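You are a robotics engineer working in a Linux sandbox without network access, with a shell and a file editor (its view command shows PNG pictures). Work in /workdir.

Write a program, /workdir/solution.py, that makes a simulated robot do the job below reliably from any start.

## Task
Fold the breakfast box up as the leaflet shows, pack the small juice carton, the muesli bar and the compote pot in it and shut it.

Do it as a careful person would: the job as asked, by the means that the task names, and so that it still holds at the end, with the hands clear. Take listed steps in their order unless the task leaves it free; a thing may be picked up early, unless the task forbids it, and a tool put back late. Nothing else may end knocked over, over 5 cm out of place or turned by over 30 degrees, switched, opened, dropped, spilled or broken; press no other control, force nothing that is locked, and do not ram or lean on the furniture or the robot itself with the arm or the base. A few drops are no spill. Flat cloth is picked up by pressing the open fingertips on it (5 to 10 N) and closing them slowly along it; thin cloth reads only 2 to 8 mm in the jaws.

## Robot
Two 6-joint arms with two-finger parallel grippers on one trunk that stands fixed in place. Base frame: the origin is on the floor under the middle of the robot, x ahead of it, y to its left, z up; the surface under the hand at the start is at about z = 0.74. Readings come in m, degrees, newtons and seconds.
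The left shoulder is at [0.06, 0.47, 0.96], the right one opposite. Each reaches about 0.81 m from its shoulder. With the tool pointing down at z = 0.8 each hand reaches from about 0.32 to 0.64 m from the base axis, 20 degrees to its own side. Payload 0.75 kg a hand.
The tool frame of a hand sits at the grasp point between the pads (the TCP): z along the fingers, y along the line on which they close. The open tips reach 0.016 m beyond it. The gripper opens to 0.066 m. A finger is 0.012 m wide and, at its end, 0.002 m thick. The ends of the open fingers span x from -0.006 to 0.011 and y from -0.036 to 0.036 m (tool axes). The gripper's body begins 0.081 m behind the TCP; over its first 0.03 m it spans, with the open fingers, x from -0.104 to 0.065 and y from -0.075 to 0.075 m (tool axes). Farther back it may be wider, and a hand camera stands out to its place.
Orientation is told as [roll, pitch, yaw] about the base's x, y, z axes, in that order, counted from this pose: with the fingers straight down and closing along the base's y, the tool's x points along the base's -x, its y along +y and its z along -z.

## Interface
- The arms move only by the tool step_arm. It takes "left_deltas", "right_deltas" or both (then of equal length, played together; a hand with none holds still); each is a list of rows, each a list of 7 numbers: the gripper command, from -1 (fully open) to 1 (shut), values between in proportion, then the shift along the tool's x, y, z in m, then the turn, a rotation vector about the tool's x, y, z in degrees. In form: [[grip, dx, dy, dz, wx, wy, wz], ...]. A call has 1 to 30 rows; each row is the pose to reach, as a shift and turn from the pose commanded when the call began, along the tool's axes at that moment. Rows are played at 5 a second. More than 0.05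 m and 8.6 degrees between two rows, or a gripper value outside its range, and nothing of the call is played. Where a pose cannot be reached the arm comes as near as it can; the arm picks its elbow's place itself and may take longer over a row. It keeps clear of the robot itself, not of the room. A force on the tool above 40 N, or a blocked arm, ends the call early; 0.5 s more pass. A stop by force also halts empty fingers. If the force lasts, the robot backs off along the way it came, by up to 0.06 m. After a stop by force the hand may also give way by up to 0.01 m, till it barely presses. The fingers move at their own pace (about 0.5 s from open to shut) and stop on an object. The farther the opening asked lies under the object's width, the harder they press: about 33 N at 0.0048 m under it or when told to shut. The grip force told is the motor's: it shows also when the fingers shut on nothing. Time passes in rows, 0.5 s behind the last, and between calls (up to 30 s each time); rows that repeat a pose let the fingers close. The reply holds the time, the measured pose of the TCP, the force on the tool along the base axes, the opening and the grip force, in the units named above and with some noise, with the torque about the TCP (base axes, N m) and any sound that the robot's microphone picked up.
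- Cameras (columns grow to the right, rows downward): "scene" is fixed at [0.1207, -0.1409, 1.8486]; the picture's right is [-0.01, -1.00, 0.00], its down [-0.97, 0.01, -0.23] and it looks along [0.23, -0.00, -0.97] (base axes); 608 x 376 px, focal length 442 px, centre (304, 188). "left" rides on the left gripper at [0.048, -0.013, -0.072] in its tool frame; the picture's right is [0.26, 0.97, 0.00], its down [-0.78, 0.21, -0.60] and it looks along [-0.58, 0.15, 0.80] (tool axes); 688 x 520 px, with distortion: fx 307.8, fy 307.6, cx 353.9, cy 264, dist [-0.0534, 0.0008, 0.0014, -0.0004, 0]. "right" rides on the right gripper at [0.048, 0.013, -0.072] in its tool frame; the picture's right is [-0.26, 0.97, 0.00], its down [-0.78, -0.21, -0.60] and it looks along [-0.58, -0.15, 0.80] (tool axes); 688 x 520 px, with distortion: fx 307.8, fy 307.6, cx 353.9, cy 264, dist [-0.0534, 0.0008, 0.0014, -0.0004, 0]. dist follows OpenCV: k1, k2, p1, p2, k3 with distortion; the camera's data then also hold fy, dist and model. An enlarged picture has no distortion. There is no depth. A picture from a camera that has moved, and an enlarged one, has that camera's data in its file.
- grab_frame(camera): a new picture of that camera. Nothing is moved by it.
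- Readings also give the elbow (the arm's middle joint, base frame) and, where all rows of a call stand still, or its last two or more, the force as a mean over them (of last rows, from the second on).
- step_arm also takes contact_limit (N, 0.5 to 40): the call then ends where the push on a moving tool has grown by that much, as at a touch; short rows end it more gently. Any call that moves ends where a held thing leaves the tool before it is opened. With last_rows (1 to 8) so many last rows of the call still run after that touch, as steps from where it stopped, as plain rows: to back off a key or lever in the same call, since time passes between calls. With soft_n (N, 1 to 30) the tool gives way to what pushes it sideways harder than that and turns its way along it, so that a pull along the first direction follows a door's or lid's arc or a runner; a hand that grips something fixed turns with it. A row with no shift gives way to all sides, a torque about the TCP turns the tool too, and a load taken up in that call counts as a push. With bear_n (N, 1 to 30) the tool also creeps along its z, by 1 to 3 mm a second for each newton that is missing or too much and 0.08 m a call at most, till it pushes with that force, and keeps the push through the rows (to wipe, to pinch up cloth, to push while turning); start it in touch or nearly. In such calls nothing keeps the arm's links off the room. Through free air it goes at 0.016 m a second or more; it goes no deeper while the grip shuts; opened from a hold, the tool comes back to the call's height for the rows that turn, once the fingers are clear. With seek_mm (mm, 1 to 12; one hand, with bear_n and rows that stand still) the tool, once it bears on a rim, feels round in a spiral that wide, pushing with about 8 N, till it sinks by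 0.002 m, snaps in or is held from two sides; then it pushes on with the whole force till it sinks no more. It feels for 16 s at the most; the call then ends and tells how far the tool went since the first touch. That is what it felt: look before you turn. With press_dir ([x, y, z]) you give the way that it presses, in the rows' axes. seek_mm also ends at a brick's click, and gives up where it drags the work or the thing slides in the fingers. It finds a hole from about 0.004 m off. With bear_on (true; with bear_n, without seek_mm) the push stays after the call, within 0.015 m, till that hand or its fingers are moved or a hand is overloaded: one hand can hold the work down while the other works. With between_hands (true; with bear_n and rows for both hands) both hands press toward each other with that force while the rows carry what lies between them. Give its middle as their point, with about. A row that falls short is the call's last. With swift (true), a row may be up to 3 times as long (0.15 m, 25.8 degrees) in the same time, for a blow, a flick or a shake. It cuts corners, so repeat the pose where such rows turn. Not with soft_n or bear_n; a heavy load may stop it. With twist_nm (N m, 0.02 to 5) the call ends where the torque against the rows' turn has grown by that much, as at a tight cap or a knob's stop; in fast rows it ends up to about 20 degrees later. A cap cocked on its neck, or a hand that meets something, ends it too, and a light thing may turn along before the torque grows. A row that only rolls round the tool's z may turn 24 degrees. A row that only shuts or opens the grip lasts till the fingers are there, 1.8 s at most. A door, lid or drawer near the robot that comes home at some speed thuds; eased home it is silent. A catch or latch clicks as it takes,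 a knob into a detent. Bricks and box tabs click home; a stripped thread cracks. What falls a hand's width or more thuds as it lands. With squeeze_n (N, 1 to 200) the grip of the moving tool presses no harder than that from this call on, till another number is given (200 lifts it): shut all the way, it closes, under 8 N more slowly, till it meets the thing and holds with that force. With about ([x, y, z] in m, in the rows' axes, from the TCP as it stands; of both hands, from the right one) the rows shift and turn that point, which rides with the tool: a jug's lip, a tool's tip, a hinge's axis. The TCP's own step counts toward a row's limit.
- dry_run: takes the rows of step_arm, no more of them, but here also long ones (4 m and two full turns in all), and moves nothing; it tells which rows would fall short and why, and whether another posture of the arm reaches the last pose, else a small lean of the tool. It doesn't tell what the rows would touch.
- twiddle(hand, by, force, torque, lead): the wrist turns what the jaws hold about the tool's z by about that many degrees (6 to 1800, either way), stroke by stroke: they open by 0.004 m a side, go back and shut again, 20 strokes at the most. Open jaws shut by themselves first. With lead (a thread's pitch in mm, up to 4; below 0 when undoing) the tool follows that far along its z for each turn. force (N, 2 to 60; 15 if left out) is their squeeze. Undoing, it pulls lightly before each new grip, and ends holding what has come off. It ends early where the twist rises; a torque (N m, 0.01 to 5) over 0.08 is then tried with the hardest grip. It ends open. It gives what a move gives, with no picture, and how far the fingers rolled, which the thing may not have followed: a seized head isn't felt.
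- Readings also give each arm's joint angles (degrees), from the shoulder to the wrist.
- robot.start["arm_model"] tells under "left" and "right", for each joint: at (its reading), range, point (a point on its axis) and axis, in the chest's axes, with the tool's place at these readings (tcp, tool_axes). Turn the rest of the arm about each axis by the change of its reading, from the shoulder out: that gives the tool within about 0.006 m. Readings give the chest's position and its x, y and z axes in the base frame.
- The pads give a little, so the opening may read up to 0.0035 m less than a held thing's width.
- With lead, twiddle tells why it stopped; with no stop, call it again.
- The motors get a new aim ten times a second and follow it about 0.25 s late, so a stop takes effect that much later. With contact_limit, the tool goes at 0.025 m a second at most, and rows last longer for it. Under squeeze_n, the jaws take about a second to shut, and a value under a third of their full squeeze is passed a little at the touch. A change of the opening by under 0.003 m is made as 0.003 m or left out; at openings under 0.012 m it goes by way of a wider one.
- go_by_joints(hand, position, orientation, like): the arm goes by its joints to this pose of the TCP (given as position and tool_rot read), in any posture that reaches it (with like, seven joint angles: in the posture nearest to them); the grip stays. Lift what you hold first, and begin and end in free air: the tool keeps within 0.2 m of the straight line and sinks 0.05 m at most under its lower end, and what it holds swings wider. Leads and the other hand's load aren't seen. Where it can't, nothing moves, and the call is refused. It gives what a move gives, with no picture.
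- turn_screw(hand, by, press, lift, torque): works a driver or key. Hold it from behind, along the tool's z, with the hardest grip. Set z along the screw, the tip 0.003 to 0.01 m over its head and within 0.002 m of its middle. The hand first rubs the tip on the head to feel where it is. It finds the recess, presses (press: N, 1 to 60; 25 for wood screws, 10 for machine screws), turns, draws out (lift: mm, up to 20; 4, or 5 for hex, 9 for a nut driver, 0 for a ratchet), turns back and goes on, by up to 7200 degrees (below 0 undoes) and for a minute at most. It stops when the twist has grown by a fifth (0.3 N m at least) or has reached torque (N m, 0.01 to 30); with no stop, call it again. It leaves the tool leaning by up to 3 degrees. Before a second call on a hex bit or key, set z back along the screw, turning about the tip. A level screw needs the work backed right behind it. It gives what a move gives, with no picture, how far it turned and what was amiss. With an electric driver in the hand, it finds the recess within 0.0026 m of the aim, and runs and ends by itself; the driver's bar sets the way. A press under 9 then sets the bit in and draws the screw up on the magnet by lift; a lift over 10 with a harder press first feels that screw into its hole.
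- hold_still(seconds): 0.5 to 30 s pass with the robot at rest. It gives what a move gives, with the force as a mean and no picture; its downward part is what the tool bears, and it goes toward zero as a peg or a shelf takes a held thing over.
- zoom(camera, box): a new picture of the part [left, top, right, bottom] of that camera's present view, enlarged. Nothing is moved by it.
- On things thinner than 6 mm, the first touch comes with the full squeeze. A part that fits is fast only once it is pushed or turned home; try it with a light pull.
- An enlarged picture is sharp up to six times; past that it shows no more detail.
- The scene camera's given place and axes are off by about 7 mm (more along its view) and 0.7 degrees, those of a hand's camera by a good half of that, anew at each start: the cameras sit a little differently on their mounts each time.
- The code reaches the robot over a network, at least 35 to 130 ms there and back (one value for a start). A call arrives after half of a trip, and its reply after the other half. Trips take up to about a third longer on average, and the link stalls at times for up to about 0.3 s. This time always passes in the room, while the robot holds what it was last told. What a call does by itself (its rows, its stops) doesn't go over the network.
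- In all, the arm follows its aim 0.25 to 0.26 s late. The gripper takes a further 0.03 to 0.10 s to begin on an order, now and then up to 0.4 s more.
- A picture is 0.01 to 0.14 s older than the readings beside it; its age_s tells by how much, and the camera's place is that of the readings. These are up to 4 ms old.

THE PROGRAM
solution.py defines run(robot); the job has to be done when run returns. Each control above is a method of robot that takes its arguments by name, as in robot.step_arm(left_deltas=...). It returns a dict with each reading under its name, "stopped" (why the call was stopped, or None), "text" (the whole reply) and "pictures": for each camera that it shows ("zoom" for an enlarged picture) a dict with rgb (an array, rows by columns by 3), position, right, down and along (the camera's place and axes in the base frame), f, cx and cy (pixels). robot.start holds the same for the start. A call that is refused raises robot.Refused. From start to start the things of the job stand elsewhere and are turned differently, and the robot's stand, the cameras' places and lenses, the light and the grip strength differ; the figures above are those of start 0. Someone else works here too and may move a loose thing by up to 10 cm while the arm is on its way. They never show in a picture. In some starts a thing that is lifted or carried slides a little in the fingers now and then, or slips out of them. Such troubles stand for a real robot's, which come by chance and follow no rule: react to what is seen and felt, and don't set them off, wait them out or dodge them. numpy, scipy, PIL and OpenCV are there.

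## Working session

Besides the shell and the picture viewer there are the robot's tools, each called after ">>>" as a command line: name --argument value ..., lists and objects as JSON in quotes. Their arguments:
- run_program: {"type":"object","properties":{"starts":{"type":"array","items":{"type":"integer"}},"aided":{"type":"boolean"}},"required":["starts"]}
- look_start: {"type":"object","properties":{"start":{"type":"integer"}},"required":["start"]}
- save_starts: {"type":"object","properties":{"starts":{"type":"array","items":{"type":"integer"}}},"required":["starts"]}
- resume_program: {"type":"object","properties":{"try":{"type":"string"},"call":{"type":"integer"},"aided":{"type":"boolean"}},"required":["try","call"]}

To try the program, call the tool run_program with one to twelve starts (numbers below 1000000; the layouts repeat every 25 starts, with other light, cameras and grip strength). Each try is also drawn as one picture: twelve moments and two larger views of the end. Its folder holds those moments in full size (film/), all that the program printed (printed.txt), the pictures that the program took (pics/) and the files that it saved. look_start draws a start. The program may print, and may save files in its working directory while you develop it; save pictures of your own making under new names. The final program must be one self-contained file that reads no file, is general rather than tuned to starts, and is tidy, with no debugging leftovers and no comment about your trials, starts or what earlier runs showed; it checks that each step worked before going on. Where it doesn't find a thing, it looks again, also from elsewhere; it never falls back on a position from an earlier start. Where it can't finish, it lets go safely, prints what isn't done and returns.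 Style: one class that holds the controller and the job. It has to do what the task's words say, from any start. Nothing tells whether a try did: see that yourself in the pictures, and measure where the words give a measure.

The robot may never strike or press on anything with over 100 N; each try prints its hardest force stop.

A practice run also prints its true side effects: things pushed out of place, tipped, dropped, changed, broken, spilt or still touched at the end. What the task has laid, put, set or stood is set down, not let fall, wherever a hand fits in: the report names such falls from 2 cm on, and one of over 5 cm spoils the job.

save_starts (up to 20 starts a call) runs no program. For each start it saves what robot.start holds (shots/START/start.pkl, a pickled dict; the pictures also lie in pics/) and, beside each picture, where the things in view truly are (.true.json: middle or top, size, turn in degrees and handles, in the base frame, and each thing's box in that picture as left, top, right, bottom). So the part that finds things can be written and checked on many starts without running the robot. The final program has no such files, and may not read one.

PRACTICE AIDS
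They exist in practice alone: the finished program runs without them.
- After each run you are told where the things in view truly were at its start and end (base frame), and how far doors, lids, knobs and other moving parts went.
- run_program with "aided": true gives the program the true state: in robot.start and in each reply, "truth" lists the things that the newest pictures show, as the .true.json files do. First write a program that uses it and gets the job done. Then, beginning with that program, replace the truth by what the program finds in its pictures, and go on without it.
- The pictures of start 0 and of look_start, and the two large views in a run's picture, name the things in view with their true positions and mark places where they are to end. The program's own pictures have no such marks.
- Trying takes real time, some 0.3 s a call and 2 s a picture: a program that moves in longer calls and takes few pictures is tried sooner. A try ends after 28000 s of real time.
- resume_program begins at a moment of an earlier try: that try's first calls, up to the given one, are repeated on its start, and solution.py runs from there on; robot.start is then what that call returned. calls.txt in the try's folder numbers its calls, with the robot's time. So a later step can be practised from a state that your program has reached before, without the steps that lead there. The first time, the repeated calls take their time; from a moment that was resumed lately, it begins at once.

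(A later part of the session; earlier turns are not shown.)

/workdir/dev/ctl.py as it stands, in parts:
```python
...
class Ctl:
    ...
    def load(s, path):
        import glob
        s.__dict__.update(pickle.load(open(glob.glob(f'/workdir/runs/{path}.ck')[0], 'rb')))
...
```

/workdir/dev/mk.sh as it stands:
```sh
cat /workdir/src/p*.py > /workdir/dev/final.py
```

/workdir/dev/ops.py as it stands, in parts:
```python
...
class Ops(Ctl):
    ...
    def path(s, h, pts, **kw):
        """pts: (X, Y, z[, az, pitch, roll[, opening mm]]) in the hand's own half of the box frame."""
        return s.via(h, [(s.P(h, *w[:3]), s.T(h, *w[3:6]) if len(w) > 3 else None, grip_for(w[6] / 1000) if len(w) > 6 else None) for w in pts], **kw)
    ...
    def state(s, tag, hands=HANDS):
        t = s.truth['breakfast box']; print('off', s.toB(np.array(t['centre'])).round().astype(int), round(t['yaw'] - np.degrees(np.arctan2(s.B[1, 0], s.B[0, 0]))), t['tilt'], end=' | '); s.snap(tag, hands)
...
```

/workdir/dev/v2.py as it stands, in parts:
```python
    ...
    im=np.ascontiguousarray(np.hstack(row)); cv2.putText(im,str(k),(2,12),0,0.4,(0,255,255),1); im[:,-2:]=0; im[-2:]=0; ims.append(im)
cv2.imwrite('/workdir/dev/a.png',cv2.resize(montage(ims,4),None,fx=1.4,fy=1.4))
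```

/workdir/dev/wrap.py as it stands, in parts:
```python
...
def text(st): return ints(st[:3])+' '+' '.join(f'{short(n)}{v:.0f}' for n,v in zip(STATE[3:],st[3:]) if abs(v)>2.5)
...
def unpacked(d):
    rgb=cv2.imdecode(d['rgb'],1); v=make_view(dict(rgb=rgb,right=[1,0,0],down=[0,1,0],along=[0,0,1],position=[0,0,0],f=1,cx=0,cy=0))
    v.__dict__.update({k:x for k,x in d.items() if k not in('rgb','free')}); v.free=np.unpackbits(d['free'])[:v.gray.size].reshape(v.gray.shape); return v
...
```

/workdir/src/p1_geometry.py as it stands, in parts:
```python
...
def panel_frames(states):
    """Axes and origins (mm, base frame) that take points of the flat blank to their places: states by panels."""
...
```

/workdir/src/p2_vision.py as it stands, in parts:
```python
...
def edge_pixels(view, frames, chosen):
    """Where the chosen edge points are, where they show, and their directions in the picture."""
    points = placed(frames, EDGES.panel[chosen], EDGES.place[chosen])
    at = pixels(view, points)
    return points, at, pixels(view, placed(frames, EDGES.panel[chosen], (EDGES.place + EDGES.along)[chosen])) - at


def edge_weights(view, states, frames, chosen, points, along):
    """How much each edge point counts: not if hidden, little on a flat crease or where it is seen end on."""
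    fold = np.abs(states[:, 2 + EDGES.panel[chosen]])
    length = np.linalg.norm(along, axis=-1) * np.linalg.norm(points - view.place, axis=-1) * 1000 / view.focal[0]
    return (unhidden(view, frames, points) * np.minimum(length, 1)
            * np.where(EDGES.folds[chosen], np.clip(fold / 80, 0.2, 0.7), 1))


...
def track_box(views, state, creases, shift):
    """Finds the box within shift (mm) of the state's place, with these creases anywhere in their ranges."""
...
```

```bash
cd /workdir; cat dev/wrap.py; cat dev/sub.py; cat dev/lg.sh; cat dev/dry.py; ls runs | tail -8; nproc; free -g
```

```text
"""Dev wrapper: logs, truth checks, saved views, checkpoints."""
import pickle, glob, time, os, traceback, inspect
import final
from final import *
np.set_printoptions(suppress=True, linewidth=200, legacy='1.25')
N={'bar':'muesli bar','juice':'small juice carton','pot':'compote pot'}
def crease(n): return n[14:].replace('lid wing','wing').replace('wall top','ridge').replace(' wall','').replace(' flap','')
def short(n): return n.replace('left ','L').replace('right ','R').replace('front ear','fe').replace('back ear','be')
def ints(v): return '('+','.join(str(int(round(x))) for x in v)+')'
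def text(st): return ints(st[:3])+' '+' '.join(f'{short(n)}{v:.0f}' for n,v in zip(STATE[3:],st[3:]) if abs(v)>2.5)
def packed(v): return dict({k:x for k,x in v.__dict__.items() if k not in('rgb','gray','maps','free')},rgb=cv2.imencode('.png',v.rgb.astype(np.uint8))[1],free=np.packbits(v.free))
def unpacked(d):
    rgb=cv2.imdecode(d['rgb'],1); v=make_view(dict(rgb=rgb,right=[1,0,0],down=[0,1,0],along=[0,0,1],position=[0,0,0],f=1,cx=0,cy=0))
    v.__dict__.update({k:x for k,x in d.items() if k not in('rgb','free')}); v.free=np.unpackbits(d['free'])[:v.gray.size].reshape(v.gray.shape); return v
class Halt(Exception): pass
class Dev(BreakfastPacker):
    lean_on_truth=False; max_tries=3
    def __init__(s,robot,ck=None):
        s.out=open('log.txt','w'); s.calls=0; s.true={}; s.nobs=0; s.moved=0; s.servo=[]; s.film=[]; s.first=0; s.aided='truth' in robot.start
        if ck: s.__dict__.update(pickle.load(open(glob.glob(f'/workdir/runs/{ck}.ck')[0],'rb'))); s.robot=robot; s.aided='truth' in robot.start
        else: super().__init__(robot)
        if not hasattr(final,'plain'): final.plain=(final.track_box,final.find_article)
        final.track_box=s.track; final.find_article=s.article
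    def log(s,*a): print(*a,file=s.out,flush=True)
    def call(s,name,**kw):
        s.calls+=1; r=super().call(name,**kw)
        if name in('step_arm','go_by_joints'): s.moved=s.calls
        for t in r.get('truth',[]): s.true[t['name']]=dict(t,when=s.calls)
        for l in r['text'].split('\n'):
            if l and 'times; it has' not in l and not l.startswith(('left_','right_','time','chest','left joints','right joints','taken','stops so far')): s.log('!',s.calls,l[:140])
        return r
    def truth(s):
        st=s.box.copy(); t=s.true.get('breakfast box')
        if not t: return st
        st[:3]=t['centre'][0]*1000,t['centre'][1]*1000,t['yaw']
        for n,p in s.true.items():
            if 'now' in p and n.startswith('breakfast box '): st[STATE.index(crease(n))]=p['now']
        return st
    def full_truth(s):
        def stale(): return [n for n in NAMES[1:] if not any(crease(k)==n and t['when']>=s.moved for k,t in s.true.items() if 'now' in t)]
        for _ in range(2):
            if not stale(): break
            k=NAMES.index(stale()[0]); P=placed(panel_frames(s.truth()),EDGES.panel[EDGES.panel==k],EDGES.place[EDGES.panel==k])[0]
            s.call('zoom',camera='scene',box=frame_around(s.view_of('scene',s.scene),P))
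        return s.truth()
    def track(s,views,state,*a,**kw):
        t=time.process_time(); r=final.plain[0](views,state,*a,**kw); t=time.process_time()-t; T=s.full_truth() if s.aided else None; s.nobs+=1
        pickle.dump(dict(views=[packed(v) for v in views],state=state,args=a,kw=kw,truth=T,result=r,step=s.step),open(f'obs{s.nobs:03}.pk','wb'))
        if T is None: s.log('O',s.nobs,text(r[0]),f'share {r[2]:.2f}'); return r
        e=r[0]-T; bad=[f'{short(n)}{v:+.0f}' for n,v,l in zip(STATE,e,[3,3,2]+[25 if 'ridge' in n or 'inner' in n else 6 for n in STATE[3:]]) if abs(v)>l]
        s.log('O',s.nobs,text(T),f'share {r[2]:.2f} err',ints(e[:3]),*(['BAD']+bad if bad else []))
        if s.lean_on_truth: return (np.r_[r[0][:3] if np.abs(e[:3]).max()<2.5 else T[:3],T[3:]],r[1]*0,1)
        return r
    def article(s,view,name,*a):
        r=final.plain[1](view,name,*a); T=s.true.get(N[name]); s.nobs+=1
        pickle.dump(dict(view=packed(view),name=name,args=a,truth=T,result=r),open(f'art{s.nobs:03}.pk','wb'))
        s.log('A',s.nobs,view.camera,name,f'{r.score:.2f}',ints(r.place*1000),T and ('err',ints((r.place-T['centre'][:2])*1000),round((r.yaw-T['yaw']+90)%180-90) if name!='pot' else '',T['foot_top_z'][0],T['tilt'])); return r
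    def fit_errors(s,sightings):
        super().fit_errors(sightings); s.log('c',len(sightings),sightings and (sightings[-1][0].camera,sightings[-1][1].hits,round(sightings[-1][1].share,2)),s.box[:3].round(1))
    def drive(s,name,**kw):
        try: super().drive(name,**kw)
        except RuntimeError: s.note(HANDS,'STOP'); raise
    def note(s,hands,tag=''):
        B=about(2,s.box[2]); C=s.spot('right',0,0,0); T=s.truth(); ch=np.abs(T-getattr(s,'lastT',T*0))>1.5; s.lastT=np.where(ch,T,getattr(s,'lastT',T))
        fr=inspect.currentframe()
        while fr.f_back and (not fr.f_code.co_filename.endswith('final.py') or fr.f_code.co_name in('play','drive','move','shift','press','move_fork','travel','grip')): fr=fr.f_back
        s.log('.',s.calls,f'{fr.f_code.co_name}:{fr.f_lineno-fr.f_code.co_firstlineno}'+tag,*[f"{h[0].upper()}{ints((s.pose(h)[0]-C)@B*1000)}e{ints((s.pose(h)[0]-s.aim(h)[0])@B*1000)}F{ints(np.array(s.reply[h+'_wrist_force'])@B)}w{s.width(h):.0f}/{s.reply[h+'_grasp_force']:.0f}" for h in hands],
              *([f'{short(n)}{v:.0f}' for n,v,c in zip(STATE,T,ch) if c] if s.aided else []))
        s.film.append((s.calls,T,{h:s.pose(h)+(s.width(h),) for h in HANDS},{n:s.true.get(N[n]) for n in N}))
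    def play(s,routes,pushes=None,*a,**kw):
        super().play(routes,pushes,*a,**kw); s.note(routes)
        for h in routes: s.servo.append((h,inspect.currentframe().f_back.f_code.co_name,s.goal[h],s.trend[h],s.trim[h].copy(),s.joints(h)))
    def grip(s,h,*a,**kw): super().grip(h,*a,**kw); s.note([h],'grip')
    def steps(s): return list(super().steps())[s.first:s.until]
    def attempt(s,step,*a):
        k=s.first; s.step=f'{step.__name__} {" ".join(map(str,a))}'
        d={k:v for k,v in s.__dict__.items() if k not in('robot','out','servo','film','lean_on_truth','max_tries')}; d['reply']={k:v for k,v in s.reply.items() if k!='pictures'}; pickle.dump(d,open(f'{k}.ck','wb'))
        def logged(*a):
            if s.tries>=s.max_tries: raise Halt()
            s.log(f'#{k}',s.step,'try',s.tries,'call',s.calls,'t',round(s.reply['time']))
            try: return step(*a)
            except Exception as e: s.log('X',type(e).__name__,str(e)[:100],[f'{f.name}:{f.lineno}' for f in traceback.extract_tb(e.__traceback__) if f.filename.endswith('final.py')][:3]); raise
        try: return super().attempt(logged,*a)
        finally: s.first+=1; pickle.dump((s.servo,s.film),open('film.pk','wb'))
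def runner(until=99,resume=None,cls=Dev,**options):
    def run(robot):
        start=os.path.basename(os.getcwd()).split('start')[-1]; ck=resume.get(int(start.split('_')[0])) if isinstance(resume,dict) else resume
        t=time.time(); s=cls(robot,ck); s.until=until; s.__dict__.update(options)
        try:
            if until<99:
                if all(s.attempt(*st[1:]) for st in s.steps()): s.attempt(lambda:True)
            else: s.work()
        except Halt: pass
        s.log('END',s.first,s.step,text(s.truth()),f"t {s.reply['time']:.0f} real {time.time()-t:.0f}"); print('END',s.step)
    return run
import glob,os
def sub(*pairs):
    fs={f:open(f).read() for f in sorted(glob.glob('/workdir/src/p*.py'))}
    for a,b in zip(pairs[::2],pairs[1::2]):
        hit=[f for f in fs if a in fs[f]]
        assert len(hit)==1 and fs[hit[0]].count(a)==1,(a,[(f,fs[f].count(a)) for f in hit])
        fs[hit[0]]=fs[hit[0]].replace(a,b)
    for f,s in fs.items(): open(f,'w').write(s)
    os.system('sh /workdir/dev/mk.sh')
def redo(*texts):
    """Replaces whole functions or methods by name (the first def of each text)."""
    import re
    for t in texts:
        t=t.strip('\n')+'\n'; head=t[:t.index('(')+1]; ind=len(head)-len(head.lstrip())
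        s=''.join(open(f).read() for f in sorted(glob.glob('/workdir/src/p*.py')))
        m=re.search(r'^'+re.escape(head)+r'.*\n(?:\n*'+' '*(ind+1)+r'.*\n)*',s,re.M); sub(m.group(0),t)
def drop(*names):
    import re
    for n in names:
        s=open('/workdir/dev/final.py').read(); m=re.search(r'^( *)def '+n+r'\(.*\n(?:\n*\1 .*\n)*\n*',s,re.M); sub(m.group(0),'')
if __name__=='__main__':
    import sys,re
    s=open('/workdir/dev/final.py').read()
    for n in sys.argv[1:]: print(re.search(r'^( *)def '+n+r'\(.*\n(?:\n*\1 .*\n)*',s,re.M).group(0))
# lg.sh run_start first last : move lines between call numbers
awk -v a=$2 -v b=$3 '$1=="."||$1=="!"{n=$2} n>=a&&n<=b' /workdir/runs/*$1/log.txt | sed 's/^\. //' | cut -c1-150
"""Dry run of the job on a perfect fake robot: reach, guards, clearances."""
import sys,pickle,time; sys.path.insert(0,'/workdir/dev')
from lay import LAY
import final
from final import *
N={'bar':'muesli bar','juice':'small juice carton','pot':'compote pot'}
class Dry(BreakfastPacker):
    rows=0; pics=0
    def call(s,name,**kw):
        if name=='step_arm': s.rows+=len(kw.get('left_deltas',kw.get('right_deltas')))+3
        s.clicks+=kw.get('squeeze_n')==14 and 2
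        return dict(s.reply,stopped=None,text='')
    def joints(s,h): return s.goal[h] if h in s.goal else super().joints(h)
    def width(s,h): return s.gap[h]
    def carries(s,h): return True
    def look(s,*a): s.pics+=1
    def sight(s,c): s.pics+=1; return []
    def fit_errors(s,x): pass
    def find_blank(s): b=s.lay['breakfast box']; s.box[:3]=b['centre'][0]*1000,b['centre'][1]*1000,b['yaw']
    def calibrate(s): super().calibrate(); return True
    def look_around(s):
        s.goods={n:SimpleNamespace(place=np.array(s.lay[N[n]]['centre'][:2]),yaw=s.lay[N[n]]['yaw'],score=1) for n in GOODS}; s.leaflet=leaflet_points(np.array([LEAF*1000,140,-90])); return True
    def pick_up(s,name,lift):
        a=s.goods[name]; a.score=1; final.find_article=lambda *x:a; return super().pick_up(name,lift)
    def observe(s,creases=(),shift=0,**kw):
        s.pics+=3
        for n,l in dict(creases).items():
            v=s.angle(n)
            if l==(-2,40): v=15
            if l==(0,160): v=148
            if l==(-35,45): v=-8
            if n=='back' and l==(45,110) and s.angle('left outer')<5: v=66
            if n=='back' and l==(55,110): v=87
            if n=='tuck' and l==(0,110): v=63
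            if n=='lid': v={(10,90):35,(35,80):54,(20,95):89}.get(l,v)
            if n=='tuck' and l==(30,110): v=90
            s.box[STATE.index(n)]=v
    def play(s,routes,*a,**kw):
        for h,rows in routes.items():
            O=s.obstacles(h); nb=len(box_points(s.box)); nh=len(hand_points(s.gap[OTHER[h]])); nl=len(s.leaflet)
            for tip,axes,gap in rows[::-2]:
                P=hand_pieces(gap); q=(O-tip)@axes; d=np.maximum(P.min(1)[:,None]-q,q-P.max(1)[:,None]).max(2)*1000
                for k,v in (('box',d[10:,:nb]),('hand',d[:,nb:nb+nh]),('good',d[:,nb+nh:len(O)-nl]),('leaf',d[:,len(O)-nl:])):
                    if v.size and v.min()<6: s.near[h[0]+k]=min(s.near.get(h[0]+k,99),round(v.min()))
        super().play(routes,*a,**kw)
    def detour(s,h,*w):
        rows=super().detour(h,*w); O=s.obstacles(h); c=[clearance(*r,O) for r in rows]
        if min(c)<3: s.near[h[0]+'travel']=(round(c[0]),round(min(c)),round(c[-1]))
        return rows
    def attempt(s,step,*a):
        s.near={}; s.tries=0; r=s.rows; ok=step(*a)
        if VERB or s.near or not ok: print(' ',step.__name__,*a,ok,f'{(s.rows-r)/5:.0f}s',s.near)
        return ok
if __name__=='__main__':
    starts=eval(sys.argv[1]); upto=int(sys.argv[2]); LEAF=float(sys.argv[3]); VERB=len(starts)==1
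    for k in starts:
        r=SimpleNamespace(start=pickle.load(open(f'/workdir/shots/{k}/start.pkl','rb')),Refused=KeyError); s=Dry(r); s.lay=LAY[k]; t=time.time()
        try:
            for st in list(s.steps())[:upto]: s.attempt(*st[1:])
        except RuntimeError as e:
            print(' ',st[0],e)
            if VERB: raise
        print(k,f'sim {s.rows/5:.0f}s pics {s.pics} cpu {time.time()-t:.0f}',end='\n' if VERB else '; ')
061_start14
062_start14
063_start14
064_start14
064_start17
064_start6
065_start14
065_start17
2
               total        used        free      shared  buff/cache   available
Mem:               3           0           3           0           0           3
Swap:              0           0           0
```

```bash
cd /workdir; sh dev/lg.sh 065_start14 112 124; echo ....; sh dev/lg.sh 065_start14 175 240; grep -n '^!' runs/065_start14/log.txt | cut -c1-200
```

```text
112 pick_up:20 R(221,372,21)e(0,-1,-1)F(11,-20,3)w66/0
113 pick_up:22grip R(220,373,21)e(-1,0,-1)F(2,-6,3)w54/9
115 pick_up:26 R(220,373,21)e(-1,0,-1)F(3,-4,2)w54/9
116 pick_up:26 R(222,369,21)e(1,-4,-11)F(0,1,-8)w54/9
117 pick_up:26 R(221,371,58)e(0,-2,-10)F(-1,3,-7)w54/9
118 park:11 R(544,145,66)e(1,-1,-2)F(0,9,-8)w54/9
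! 119 right hand out of reach, approached as far as the arm can: row 2 (row 2: the arm can't take that pose from this posture; short by 0.006 m an
119 park:12 R(544,145,46)e(0,-1,16)F(1,1,3)w54/9
120 park:13 R(545,144,37)e(1,-2,15)F(0,-7,4)w54/9
121 let_go:1 R(545,144,54)e(0,0,17)F(-1,9,-8)w54/9
122 let_go:2grip R(545,143,54)e(0,-1,17)F(1,10,-6)w66/0
123 let_go:4 R(543,100,141)e(0,-3,17)F(1,10,-4)w66/0
#3 align_blank  try 0 call 123 t 175
O 11 (292,58,-88)  share 0.86 err (1,-1,0)
....
176 stand_by:3 L(-250,0,134)e(0,-1,-1)F(-1,-6,3)w0/26 R(251,-3,156)e(1,-2,21)F(-1,-8,2)w0/26
177 pry_ear:5 R(129,77,50)e(0,-5,18)F(7,-8,3)w66/0
178 pry_ear:6 R(130,78,26)e(0,-4,18)F(-2,1,5)w66/0
179 settle:9 R(130,81,12)e(0,-1,5)F(2,-2,4)w66/0
180 settle:9 R(129,83,10)e(-1,1,2)F(0,1,4)w66/0
181 settle:9 R(128,83,8)e(-1,1,0)F(-2,4,4)w66/0
182 pry_ear:8 R(132,80,1)e(2,-2,-1)F(-3,4,26)w66/1
183 pry_ear:9grip R(133,81,1)e(4,-1,-1)F(-1,3,27)w56/19 y-17
184 pry_ear:13 R(128,81,19)e(1,0,-1)F(16,-12,30)w53/10 Rbe40
185 pry_ear:14 R(129,83,23)e(2,2,3)F(16,-12,16)w64/0 Rbe14
186 pry_ear:15 R(131,85,49)e(-3,2,-9)F(-19,14,-7)w66/0
187 stand_by:3 R(251,-4,154)e(1,-3,19)F(1,2,4)w66/0
O 15 (330,-16,-89) Rbe14 share 0.86 err (1,1,0)
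193 take_ear:10 R(161,86,56)e(1,-4,17)F(3,-9,4)w24/0
194 take_ear:11 R(160,87,32)e(0,-3,18)F(2,-5,4)w24/0
195 settle:9 R(161,90,23)e(1,0,9)F(3,-7,5)w24/0
196 settle:9 R(160,90,16)e(0,0,2)F(1,0,4)w24/0
197 pin:2 L(0,1,45)e(0,-4,0)F(-8,-5,4)w0/25
198 pin:3 L(0,6,11)e(0,1,0)F(-8,-5,6)w0/25
199 pin:5 L(-2,5,3)e(-2,0,-2)F(-7,-3,23)w0/25
200 take_ear:16 R(118,91,22)e(1,-2,-7)F(1,0,-6)w24/0 Rbe34
201 take_ear:17grip R(120,94,21)e(3,1,-8)F(2,0,0)w2/11 x331 yaw-88 back3 Rbe45
202 fold_wall:12 R(132,58,33)e(1,0,-3)F(-7,11,-9)w2/11 back74 lid-2 Rbe17
203 fold_wall:14grip R(133,58,33)e(2,0,-3)F(-6,9,-8)w1/33 lid-7 Rbe15
204 fold_wall:16 L(-2,3,11)e(0,-1,-2)F(10,7,-8)w0/25 back77 lid-2
205 fold_wall:17 L(-199,-4,112)e(1,1,2)F(5,7,-4)w0/26
206 fold_wall:20 R(129,54,32)e(-2,-4,-4)F(3,-11,7)w1/32 x385 y2 yaw-90 Rbe13
207 stand_by:3 L(-251,0,134)e(-1,0,-1)F(-1,-8,2)w0/26
208 fold_wall:22 R(135,36,28)e(5,1,-1)F(-3,7,5)w1/33 y-5 back145 lid-0 Rbe-23
O 16 (382,-6,-89) back145 Rbe-23 share 0.88 err (5,3,-1) BAD x+5
214 fold_wall:34 L(-139,35,64)e(1,-1,1)F(-5,-9,3)w0/26 x379 y-7 yaw-88 Lbe-11
215 fold_wall:35 L(-79,36,44)e(1,0,0)F(-7,-9,3)w0/26
216 fold_wall:36 L(-79,26,28)e(1,0,0)F(2,3,3)w0/25 x377
217 fold_wall:37 L(-82,24,20)e(-2,2,-3)F(2,4,27)w0/26 R(128,39,29)e(6,0,0)F(-6,9,-2)w1/33 back149 Lbe-18 Rbe-31
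218 fold_wall:39 L(-80,35,42)e(0,-1,-2)F(0,0,-7)w0/26 R(129,40,27)e(5,-1,-2)F(4,-6,12)w1/33 x371 yaw-85 back145 Rbe-21
219 fold_wall:41 L(-202,-9,70)e(-2,1,0)F(4,8,-6)w0/26 Lbe-16
220 fold_wall:42 R(128,72,32)e(1,3,3)F(3,-7,13)w1/33 x409 y5 yaw-94 Lbe-6 Rbe3 Router2 Rridge4
221 let_go:1 R(128,72,32)e(0,0,0)F(1,-6,3)w1/33 back91
222 let_go:2grip R(129,73,32)e(1,1,0)F(2,-6,3)w24/0 Rbe1 Rridge1
223 let_go:4 R(170,68,62)e(2,2,-7)F(-4,8,-7)w24/0
224 stand_by:3 L(-251,5,134)e(-1,0,-1)F(2,9,-6)w0/26 R(250,-4,153)e(1,1,18)F(-2,10,-6)w24/0
O 17 (409,4,-94) back91 Lbe-6 share 0.84 err (0,2,-1) BAD Rbe-10
#5 fold_wall front try 0 call 229 t 314
230 stand_by:3 L(-250,-21,133)e(-1,0,-2)F(0,-9,4)w0/26 R(250,18,151)e(1,-3,16)F(3,-7,3)w24/0
231 pry_ear:5 R(128,-82,55)e(-1,0,22)F(1,-2,3)w66/0
232 pry_ear:6 R(129,-86,28)e(0,-4,20)F(-1,1,4)w66/0
233 settle:9 R(129,-82,17)e(0,0,10)F(-2,1,3)w66/0 back86
234 settle:9 R(131,-84,8)e(1,-2,1)F(7,-5,4)w66/0
235 settle:9 R(129,-83,6)e(0,-1,-1)F(5,-2,5)w66/0
236 pry_ear:8 R(132,-84,1)e(2,-2,-2)F(0,0,29)w66/0
! 237 stopped in row 1 (right hand): the force on the tool passed its limit at 52 N (the readings are from after the stop); the commanded pose is 
237 pry_ear:9STOP L(-250,-21,133)e(0,0,0)F(-1,-1,1)w0/25 R(132,-84,0)e(0,0,0)F(0,0,-1)w59/0 x411
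X RuntimeError stopped in row 1 (right hand): the force on the tool passed its limit at 52 N (the readings are from ['fold_wall:1263', 'pry_ear:1218',
238 let_go:1 L(-250,-21,133)e(0,0,0)F(-1,1,-5)w0/26
239 let_go:2grip L(-250,-21,133)e(0,0,0)F(0,1,-8)w16/0
240 let_go:4 L(-311,-25,174)e(-1,1,6)F(1,0,-7)w16/0
94:! 119 right hand out of reach, approached as far as the arm can: row 2 (row 2: the arm can't take that pose from this posture; short by 0.006 m an
187:! 237 stopped in row 1 (right hand): the force on the tool passed its limit at 52 N (the readings are from after the stop); the commanded pose is 
```

```bash
cd /workdir; ls runs/065_start14 | head -50; sed -n 117,122p runs/065_start14/calls.txt | cut -c1-400; python - <<'E'
import pickle,sys; sys.path.insert(0,'dev')
import numpy as np; np.set_printoptions(suppress=True,precision=1,linewidth=200)
servo,film=pickle.load(open('runs/065_start14/film.pk','rb'))
for k,s in enumerate(servo):
    if abs(s[5][5])>140 or abs(s[5][3])>140: print(k,s[0],s[1],s[2],s[5])
st=pickle.load(open('shots/14/start.pkl','rb'))
print([ (j['range']) for j in st['arm_model']['right']['joints']] if 'joints' in st['arm_model']['right'] else st['arm_model']['right'])
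E
```

```text
0.ck
1.ck
2.ck
3.ck
4.ck
5.ck
6.ck
art001.pk
art002.pk
art003.pk
art005.pk
art006.pk
art007.pk
art008.pk
art009.pk
art010.pk
calls.txt
film
film.pk
film.png
log.txt
obs004.pk
obs011.pk
obs012.pk
obs013.pk
obs014.pk
obs015.pk
obs016.pk
obs017.pk
obs018.pk
obs019.pk
obs020.pk
obs021.pk
obs022.pk
obs023.pk
obs024.pk
obs025.pk
obs026.pk
obs027.pk
pics
printed.txt
solution.py
117 164.0 s step_arm
118 168.4 s step_arm
119 169.5 s step_arm
120 170.6 s step_arm
121 171.7 s step_arm
122 173.1 s step_arm
32 left park [  12.4    7.2  137.4   -4.5   35.  -171.4] [  12.5    6.7  137.4   -4.9   34.8 -170.8]
33 left move [  12.4   14.8  138.1   -4.5   26.7 -171.4] [  12.6   14.6  138.2   -5.    26.8 -170.7]
34 left move [  12.4   16.4  138.2   -4.5   25.  -171.4] [  12.6   16.3  138.2   -5.3   25.1 -170.5]
35 left move [  12.3   16.3  138.2   -4.5   25.1 -171.4] [  12.4   16.1  138.6   -5.1   25.  -171.1]
36 left move [  12.3    0.8  136.1   -4.5   42.7 -171.5] [  12.2   -0.   136.7   -4.5   42.2 -171.6]
122 right travel [ 19.6  38.7 103.1  63.9  55.4 143.7] [ 19.5  36.2 103.5  61.9  57.2 147. ]
123 right move [ 19.6  42.4 102.3  65.8  54.2 140.3] [ 19.6  39.7 102.9  63.9  55.6 144.1]
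124 right move [ 19.6  42.4 102.3  65.8  54.2 140.3] [ 19.6  40.9 102.8  65.   54.4 141.5]
129 right move [ 24.8  42.3  98.   66.   52.9 147. ] [ 24.8  43.2  97.9  66.1  53.  146.4]
135 right move [ 35.3  34.1 122.2 142.3  31.9 -63.8] [ 35.2  33.1 122.  140.2  28.5 -60.3]
140 right fold_wall [ 38.3  32.9 122.5 152.2  27.5 -81.7] [ 37.9  31.6 122.2 148.8  23.3 -76.7]
174 left travel [  48.9   40.3   85.7   24.3   33.5 -148.4] [  48.9   40.2   85.6   24.    33.6 -148.5]
175 left move [  48.9   44.4   85.6   27.5   30.1 -152.2] [  48.9   44.3   85.6   27.2   29.9 -152. ]
176 left move [  48.9   45.2   85.5   28.1   29.5 -152.9] [  48.9   45.3   85.5   27.5   29.8 -152.5]
179 left move [  48.8   44.    86.1   27.6   30.1 -152.5] [  48.8   44.1   86.4   27.5   30.  -152.3]
180 left move [  48.8   44.    86.8   28.3   29.4 -153.2] [  48.8   44.1   86.8   28.1   29.7 -153.2]
181 left move [  46.4   32.7   94.6   26.3   33.4 -152.6] [  46.3   32.9   94.5   26.2   33.6 -152.7]
182 left move [  46.3   30.1   93.9   24.    36.4 -149.9] [  46.4   30.2   94.1   24.1   36.1 -150.1]
191 left travel [  48.6   40.9   84.5   23.    33.4 -145.7] [  48.9   41.    84.4   22.3   33.4 -145.3]
192 left move [  48.6   45.    84.4   26.1   29.9 -149.3] [  48.7   44.9   84.3   25.4   30.3 -148.5]
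193 left move [  48.6   45.7   84.3   26.7   29.3 -150. ] [  48.6   45.9   84.4   26.5   29.8 -150.2]
196 left move [  48.7   44.5   85.1   26.2   29.7 -149.3] [  48.6   44.7   85.    26.1   29.7 -149.3]
197 left move [  26.7   15.5  114.6   32.8   39.  -174.4] [  26.7   15.2  114.9   32.9   38.7 -174.7]
224 left move [ 50.8  37.  111.3 144.6  18.4  19. ] [ 50.9  36.8 111.5 144.4  18.1  19.3]
{'at': [60.6, 15.96, 0.0, 67.7, -0.01, 97.3, 60.31], 'range': [[-175.0, 175.0], [-104.0, 70.0], [0.0, 0.0], [2.0, 178.0], [-175.0, 175.0], [-105.0, 126.0], [-175.0, 175.0]], 'point': [[0.06, -0.47, -0.0481], [0.06, -0.47, 0.0], [0.06, -0.47, 0.0], [0.1286, -0.3482, 0.2721], [0.2262, -0.1751, 0.2941], [0.275, -0.0885, 0.3052], [0.2742, -0.09, 0.2004]], 'axis': [[0.0, 0.0, 1.0], [-0.8712, 0.491, 0.0], [0.0, 0.0, 0.0], [-0.8712, 0.491, 0.0], [0.488, 0.8659, 0.1103], [-0.8712, 0.491, -0.0002], [-0.0082, -0.0148, -0.9999]], 'slides': [False, False, False, False, False, False, False], 'tcp': [0.2735, -0.0914, 0.1054], 'tool_axes': [[-1.0, -0.004, 0.0074], [-0.0041, 0.9999, -0.0148], [-0.0074, -0.0148, -0.9999]]}
```

```bash
cd /workdir; python - <<'E'
import pickle,sys; sys.path.insert(0,'dev')
import numpy as np; np.set_printoptions(suppress=True,precision=1,linewidth=200)
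servo,film=pickle.load(open('runs/065_start14/film.pk','rb'))
for k,s in enumerate(servo):
    if 62<=k<=80: print(k,s[0],s[1],s[2],s[4],s[5])
E
grep -rh "out of reach" runs/*/printed.txt runs/*/log.txt 2>/dev/null | cut -c1-400 | sort | uniq -c | head
```

```text
62 right move [27.8 61.7 38.8 -1.7 50.3 -2.5] [-0.1  0.4 -0.2 -0.   0.3 -0.1] [27.8 63.2 37.3 -1.4 51.6 -2.9]
63 right park [ -1.7  12.2 132.6   8.5   6.2 -14.3] [-0.1  0.4 -0.2 -0.   0.3 -0.1] [ -1.7  12.5 132.5   7.1   6.4 -12.9]
64 right move [  -1.7   19.4  133.1  155.3    3.2 -161.1] [-0.1  0.4 -0.2 -0.   0.3 -0.1] [ -1.7  16.1 132.7  19.4   2.8 -25.2]
65 right move [  -1.7   20.9  133.   164.     4.6 -169.9] [-0.1  0.4 -0.2 -0.   0.3 -0.1] [ -1.7  17.7 132.7  29.9   1.7 -35.8]
66 right move [  -2.    17.7  133.5  131.7    2.2 -137.8] [-0.1  0.4 -0.2 -0.   0.3 -0.1] [ -2.3  14.5 132.8  22.6   4.5 -28.9]
67 right move [ -2.5  -3.9 138.9   3.4  16.   -9.7] [-0.1  0.4 -0.2 -0.   0.3 -0.1] [ -2.5  -6.6 136.7   2.1  22.7  -8.4]
68 left travel [ 39.9  15.  136.5  76.4  15.   69.1] [0. 0. 0. 0. 0. 0.] [ 40.1  15.5 136.6  76.6  14.7  69. ]
69 left move [ 39.9  22.1 136.3 101.   15.4  43.5] [0. 0. 0. 0. 0. 0.] [ 40.1  22.4 136.3 102.3  15.1  42.4]
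70 left move [ 39.9  23.4 136.2 104.9  15.7  39.5] [0. 0. 0. 0. 0. 0.] [ 40.   23.6 136.2 104.5  15.8  39.6]
71 right travel [ 51.8  25.6 115.9  41.3  14.1 119.2] [0. 0. 0. 0. 0. 0.] [ 52.   22.8 115.3  33.2  18.2 128.3]
72 right move [ 51.8  30.9 115.8  61.1  10.9  99. ] [0. 0. 0. 0. 0. 0.] [ 51.9  27.8 115.3  48.8  13.7 112.1]
73 right move [ 51.8  30.9 115.8  61.1  10.9  99. ] [ -0.1   2.5   0.4   9.9  -2.2 -10.5] [ 51.9  29.3 116.5  55.1  11.5 105.2]
74 right move [ 51.8  30.9 115.8  61.1  10.9  99. ] [ -0.2   3.7  -0.2  14.7  -2.7 -15.5] [ 51.6  30.9 116.5  57.2  10.9 103. ]
75 right move [ 51.8  30.9 115.8  61.1  10.9  99. ] [ -0.1   3.8  -0.8  17.8  -2.6 -18.7] [ 51.6  31.1 115.7  60.1  10.7  99.9]
76 right move [ 51.8  31.9 115.7  65.6  10.6  94.5] [ -0.1   3.8  -0.8  17.8  -2.6 -18.7] [ 51.6  31.8 115.9  60.7  10.2  99.5]
77 left align_blank [ 44.4  30.3 119.1  70.8  13.2  78.9] [0. 0. 0. 0. 0. 0.] [ 43.9  30.4 119.3  70.2  13.2  80. ]
78 right align_blank [ 40.4  29.1 122.1  79.3  15.3  70.4] [ -0.1   3.8  -0.8  17.8  -2.6 -18.7] [ 40.3  29.  122.4  79.9  13.5  69.4]
79 left align_blank [ 45.   30.5 118.7  70.   13.   80.3] [0. 0. 0. 0. 0. 0.] [ 44.   30.6 118.9  68.3  13.2  81.9]
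80 right align_blank [ 41.5  29.2 122.   79.9  14.7  70.8] [ -0.1   3.8  -0.8  17.8  -2.6 -18.7] [ 40.6  28.9 122.5  79.8  12.8  71. ]
      1     if b is None: raise RuntimeError(f'{h} out of reach {top}')
      1 ! 119 right hand out of reach, approached as far as the arm can: row 2 (row 2: the arm can't take that pose from this posture; short by 0.006 m an
      1 RuntimeError: right out of reach [-inf -inf 0.83]
      1 SHORT ["left hand out of reach, approached as far as the arm can: row 1 (row 1: the arm would meet the robot's body; short by 0.014 m and 2.0 degrees)"]
      1 SHORT ['left hand out of reach, approached as far as the arm can: row 1 (row 1: the arm would meet the other arm; short by 0.001 m and 8.0 degrees)']
      1 SHORT ['left hand out of reach, approached as far as the arm can: row 5 (row 5: the arm would meet the other arm; short by 0.001 m and 8.0 degrees)']
      1 carry right out of reach [ 0.5866 -0.0841  0.87  ]
```

```bash
cd /workdir; for r in 065_start14 065_start17; do grep -E "pry_ear:(8|9|13|14)" runs/$r/log.txt | cut -c1-120; echo; done; sh dev/lg.sh 065_start17 236 290
```

```text
. 182 pry_ear:8 R(132,80,1)e(2,-2,-1)F(-3,4,26)w66/1
. 183 pry_ear:9grip R(133,81,1)e(4,-1,-1)F(-1,3,27)w56/19 y-17
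. 184 pry_ear:13 R(128,81,19)e(1,0,-1)F(16,-12,30)w53/10 Rbe40
. 185 pry_ear:14 R(129,83,23)e(2,2,3)F(16,-12,16)w64/0 Rbe14
. 236 pry_ear:8 R(132,-84,1)e(2,-2,-2)F(0,0,29)w66/0
. 237 pry_ear:9STOP L(-250,-21,133)e(0,0,0)F(-1,-1,1)w0/25 R(132,-84,0)e(0,0,0)F(0,0,-1)w59/0 x411
. 256 pry_ear:8 R(132,-83,1)e(3,-1,-2)F(2,-2,23)w65/0
. 257 pry_ear:9grip R(131,-83,1)e(2,-1,-2)F(0,0,22)w57/22 y3
. 258 pry_ear:13 R(127,-83,19)e(2,0,-1)F(17,-7,24)w51/8 Rfe40
. 259 pry_ear:14 R(124,-80,23)e(-1,3,3)F(0,-1,3)w65/0 x409 y15 yaw-92 Rfe9

. 191 pry_ear:8 R(132,80,0)e(3,-2,-3)F(1,-2,21)w66/0
. 192 pry_ear:9grip R(133,81,0)e(3,-1,-3)F(4,-5,22)w56/14 y-6
. 193 pry_ear:13 R(128,81,17)e(2,0,-1)F(12,-9,21)w52/6 Rbe39
. 194 pry_ear:14 R(129,83,22)e(2,2,3)F(16,-11,8)w65/0 x339 y-1 Rbe14
. 240 pry_ear:8 R(132,-84,0)e(3,-2,-3)F(0,1,21)w66/0
. 241 pry_ear:9grip R(133,-84,0)e(3,-2,-2)F(1,0,20)w57/17
. 242 pry_ear:13 R(128,-83,17)e(2,0,-2)F(11,-5,20)w52/8 back85 Rfe41
. 243 pry_ear:14 R(128,-82,22)e(2,1,3)F(10,-5,6)w65/0 y12 Rfe16

237 stand_by:3 L(-249,15,134)e(0,-2,-1)F(-1,-6,3)w0/17 R(249,-18,133)e(0,-1,-2)F(-1,-8,2)w24/0
238 pry_ear:5 R(129,-82,33)e(0,0,1)F(6,-4,3)w66/0
239 pry_ear:6 R(129,-82,9)e(0,0,1)F(-1,1,4)w66/0
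240 pry_ear:8 R(132,-84,0)e(3,-2,-3)F(0,1,21)w66/0
241 pry_ear:9grip R(133,-84,0)e(3,-2,-2)F(1,0,20)w57/17
242 pry_ear:13 R(128,-83,17)e(2,0,-2)F(11,-5,20)w52/8 back85 Rfe41
243 pry_ear:14 R(128,-82,22)e(2,1,3)F(10,-5,6)w65/0 y12 Rfe16
244 pry_ear:15 R(132,-83,57)e(0,-1,1)F(-12,8,-6)w66/0
245 stand_by:3 R(251,-19,136)e(2,-1,1)F(-1,10,-6)w66/0
O 26 (388,12,-85) back85 Lbe-6 Rfe16 Rbe4 share 0.68 err (3,-4,-1) BAD x+3 y-4 back+60
251 take_ear:10 R(161,-90,37)e(1,0,-2)F(0,2,3)w24/0
252 take_ear:11 R(160,-91,14)e(0,-1,0)F(4,-4,7)w24/0
254 pin:2 L(1,-5,46)e(1,0,3)F(2,0,4)w0/17
255 pin:3 L(0,-6,8)e(0,-1,-1)F(-8,-6,4)w0/17
256 pin:5 L(-2,-6,2)e(-2,-1,-1)F(-6,-3,24)w0/17
257 take_ear:16 R(119,-92,28)e(3,1,-1)F(3,-1,-9)w24/0 Rfe47
258 take_ear:17grip R(120,-91,28)e(4,2,-1)F(6,1,0)w6/8 front3 Rfe58
259 fold_wall:12 R(134,-60,34)e(3,-3,-2)F(5,-10,4)w6/9 front62 Rfe27
260 fold_wall:14grip R(137,-57,32)e(5,1,-4)F(5,-6,2)w1/23 front78 Rfe15
261 fold_wall:16 L(-3,-6,9)e(-1,0,-3)F(9,6,-8)w0/17 y14
262 fold_wall:17 L(-199,-4,110)e(1,1,0)F(6,8,-5)w0/17
263 fold_wall:20 R(131,-58,37)e(-1,0,1)F(-3,8,-7)w1/23 x384 y9 yaw-88 Rfe13
265 stand_by:3 L(-251,0,133)e(-1,0,-2)F(0,-7,3)w0/18
266 fold_wall:22 R(129,-36,31)e(-1,-1,2)F(4,-10,6)w1/23 x388 front144 Rfe-23
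O 27 (388,8,-89) front145 back84 Lbe-6 Rfe-24 Rbe4 share 0.79 err (4,-3,0) BAD x+4
272 fold_wall:34 L(-140,-37,64)e(0,0,0)F(4,5,-6)w0/17 y7 Lfe-9
273 fold_wall:35 L(-82,-37,41)e(-2,-1,-3)F(-6,-4,4)w0/17
274 fold_wall:36 L(-81,-26,27)e(-1,0,-1)F(-5,-5,5)w0/16
275 fold_wall:37 L(-81,-25,21)e(-1,-3,-2)F(-12,-12,34)w0/17 R(135,-35,30)e(1,-1,1)F(5,-10,5)w2/23 front150 Lfe-18 Rfe-32
276 fold_wall:39 L(-80,-35,42)e(0,1,-1)F(6,6,-8)w0/17 R(136,-36,29)e(-1,0,0)F(-4,10,-7)w1/23 x396 yaw-92 front145 Lfe-16 Rfe-23
277 fold_wall:41 L(-200,-10,68)e(0,0,-2)F(5,7,-6)w0/17 Lfe-12
278 fold_wall:42 R(138,-63,31)e(-1,1,1)F(-3,7,-5)w1/23 x380 y9 yaw-90 Lfe-6 Rfe8 Router2
279 let_go:1 R(138,-63,31)e(0,0,0)F(-1,0,0)w1/23
280 let_go:2grip R(138,-63,31)e(0,0,0)F(0,-1,-1)w24/0 Rfe4
281 let_go:4 R(178,-59,68)e(0,-2,0)F(-4,7,-8)w24/0
282 stand_by:3 L(-250,3,132)e(0,-1,-3)F(0,-7,3)w0/17 R(251,-5,135)e(1,0,0)F(0,1,-7)w24/0
O 28 (380,8,-91) front145 back84 Lfe-6 Lbe-6 Rfe4 Rbe4 share 0.85 err (4,-4,0) BAD x+4 y-4 front-57
#6 fold_ear left back try 0 call 287 t 426
288 hold_front:9 R(61,-25,80)e(1,-1,0)F(8,-7,3)w40/0 front88 back82
289 hold_front:10 R(42,-25,34)e(2,-1,1)F(8,-6,4)w40/0 front82
290 hold_front:11 R(40,-60,33)e(0,-1,0)F(-9,9,-5)w40/0 x362 y4 yaw-97 front74
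```

```bash
cd /workdir; for r in 065_start14 065_start17; do grep -E "^(O|#|X)" runs/$r/log.txt | cut -c1-150; echo; done
```

```text
#0 calibrate  try 0 call 0 t 0
#1 look_around  try 0 call 49 t 80
#2 clear_goods  try 0 call 51 t 81
O 4 (292,58,-88)  share 0.86 err (1,-1,0)
#3 align_blank  try 0 call 123 t 175
O 11 (292,58,-88)  share 0.86 err (1,-1,0)
O 12 (336,-9,-89)  share 0.89 err (2,1,0)
#3 align_blank  try 1 call 150 t 209
O 13 (336,-9,-89)  share 0.89 err (2,1,0)
O 14 (330,-13,-90)  share 0.88 err (2,1,0)
#4 fold_wall back try 0 call 175 t 232
O 15 (330,-16,-89) Rbe14 share 0.86 err (1,1,0)
O 16 (382,-6,-89) back145 Rbe-23 share 0.88 err (5,3,-1) BAD x+5
O 17 (409,4,-94) back91 Lbe-6 share 0.84 err (0,2,-1) BAD Rbe-10
#5 fold_wall front try 0 call 229 t 314
X RuntimeError stopped in row 1 (right hand): the force on the tool passed its limit at 52 N (the readings are from ['fold_wall:1263', 'pry_ear:1218',
#5 fold_wall front try 1 call 247 t 337
O 18 (411,6,-95) back85 Lbe-6 share 0.84 err (1,1,0)
O 19 (409,15,-92) back84 Lbe-6 Rfe12 share 0.93 err (1,1,0)
X RuntimeError a pose is beyond the left arm's joints ['fold_wall:1273', 'move:776', 'play:748']
#5 fold_wall front try 2 call 287 t 408
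O 20 (417,14,-91) front44 back83 Lbe-6 Rfe26 share 0.94 err (1,2,1)
O 21 (393,2,-90) front145 back83 Lbe-6 Rfe-23 share 0.87 err (1,-1,1) BAD Rfe-13
O 22 (379,6,-88) front144 back83 Lfe-6 Lbe-6 Rfe3 share 0.90 err (1,1,1) BAD front-56
#6 fold_ear left back try 0 call 332 t 487
O 23 (362,2,-94) front77 back82 Lfe-6 Lbe-6 Rfe3 share 0.89 err (3,0,1)
O 24 (337,-45,-84) front77 back81 Lfe-6 Lbe-3 Rfe3 share 0.49 err (18,60,-6) BAD x+18 y+60 yaw-6 back+26 Lbe+34
#6 fold_ear left back try 1 call 353 t 513
O 25 (337,-45,-84) front77 back81 Lfe-6 Lbe-3 Rfe3 share 0.90 err (2,-1,0)
O 26 (330,-98,-71) front77 back80 Lfe-6 Lbe-3 Rfe3 share 0.50 err (5,64,-9) BAD x+5 y+64 yaw-9 back+14 Lbe+38
#6 fold_ear left back try 2 call 368 t 531
O 27 (330,-98,-71) front77 back80 Lfe-6 Lbe-3 Rfe3 share 0.86 err (2,-1,0)
X RuntimeError a pose is beyond the left arm's joints ['fold_ear:1342', 'move:776', 'play:748']

#0 calibrate  try 0 call 0 t 0
#1 look_around  try 0 call 49 t 83
#2 clear_goods  try 0 call 76 t 120
O 12 (397,-203,-127)  share 0.80 err (2,-5,-1) BAD y-5
#3 align_blank  try 0 call 140 t 198
O 19 (397,-203,-128)  share 0.87 err (2,-5,0) BAD y-5
O 20 (350,-14,-99)  share 0.85 err (4,-4,0) BAD x+4 y-4
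#3 align_blank  try 1 call 165 t 228
O 21 (350,-14,-99)  share 0.85 err (4,-4,0) BAD x+4 y-4
O 22 (335,-8,-92)  share 0.84 err (3,-4,-1) BAD x+3 y-4
#4 fold_wall back try 0 call 187 t 249
O 23 (339,-1,-93) Rbe14 share 0.87 err (3,-4,0) BAD y-4
O 24 (383,9,-90) back145 Rbe-23 share 0.70 err (6,-4,-1) BAD x+6 y-4 back-43 Rbe+52
O 25 (388,5,-86) back145 Lbe-6 Rbe4 share 0.91 err (3,-3,-1) BAD x+3 y-3 back-59
#5 fold_wall front try 0 call 236 t 327
O 26 (388,12,-85) back85 Lbe-6 Rfe16 Rbe4 share 0.68 err (3,-4,-1) BAD x+3 y-4 back+60
O 27 (388,8,-89) front145 back84 Lbe-6 Rfe-24 Rbe4 share 0.79 err (4,-3,0) BAD x+4
O 28 (380,8,-91) front145 back84 Lfe-6 Lbe-6 Rfe4 Rbe4 share 0.85 err (4,-4,0) BAD x+4 y-4 front-57
#6 fold_ear left back try 0 call 287 t 426
O 29 (362,4,-97) front74 back82 Lfe-6 Lbe-6 Rfe3 Rbe4 share 0.88 err (4,-4,-1) BAD x+4 y-4
O 30 (333,-41,-86) front74 back82 Lfe-6 Lbe-3 Rfe3 Rbe4 share 0.58 err (17,56,-9) BAD x+17 y+56 yaw-9 Lbe+49
#6 fold_ear left back try 1 call 308 t 452
O 31 (333,-41,-86) front74 back82 Lfe-6 Lbe-3 Rfe3 Rbe4 share 0.89 err (3,-4,-1) BAD x+3 y-4
O 32 (325,-93,-71) front74 back79 Lfe-6 Lbe-3 Rfe3 Rbe4 share 0.58 err (11,60,-11) BAD x+11 y+60 yaw-11 back+7 Lbe+40
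#6 fold_ear left back try 2 call 323 t 471
O 33 (325,-93,-71) front74 back79 Lfe-6 Lbe-3 Rfe3 Rbe4 share 0.82 err (4,-3,-1) BAD x+4 Lbe+77
X RuntimeError a pose is beyond the left arm's joints ['fold_ear:1342', 'move:776', 'play:748']
```

```bash
cd /workdir; cat > dev/ov.py <<'E'
"""ov.py run_start/obsNNN [truth|result|redo] -> dev/a.png overlay"""
import sys,pickle,glob; sys.path.insert(0,'/workdir/dev')
from wrap import *
def overlay(views,state,scale=0.8,name='/workdir/dev/a.png'):
    ims=[]; fr=panel_frames(state); every=np.arange(len(EDGES.panel))
    for v in views:
        im=(255*(v.rgb/255)**0.7).astype(np.uint8); im[v.free==0]=im[v.free==0]*0.6
        pts,at,al=edge_pixels(v,fr,every); w=edge_weights(v,state[None],fr,every,pts,al)[0]
        for p in at[0][w>0.35]:
            if np.abs(p).max()<3000: cv2.circle(im,tuple(int(round(x)) for x in p),1,(0,255,255),-1)
        ims.append(cv2.resize(im,None,fx=scale*520/im.shape[0],fy=scale*520/im.shape[0],interpolation=cv2.INTER_AREA))
    cv2.imwrite(name,np.hstack(ims)[...,::-1])
def load(n):
    d=pickle.load(open(glob.glob(f'/workdir/runs/*{n}.pk')[0],'rb')); d['views']=[unpacked(v) for v in d['views']]; return d
if __name__=='__main__':
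    d=load(sys.argv[1]); m=sys.argv[2]
    r=track_box(d['views'],d['state'],*d['args'],**d['kw']) if m=='redo' else d['result']
    st=d['truth'] if m=='truth' else r[0]
    print(d['args'],text(st),r[2]); overlay(d['views'],st,*map(float,sys.argv[3:]))
E
python dev/ov.py 065_start17/obs024 result
```

```text
({'back': (0, 160), 'right back ear': (-35, 45)}, 30) (389,5,-91) back102 Rbe29 0.6970172684458399
```

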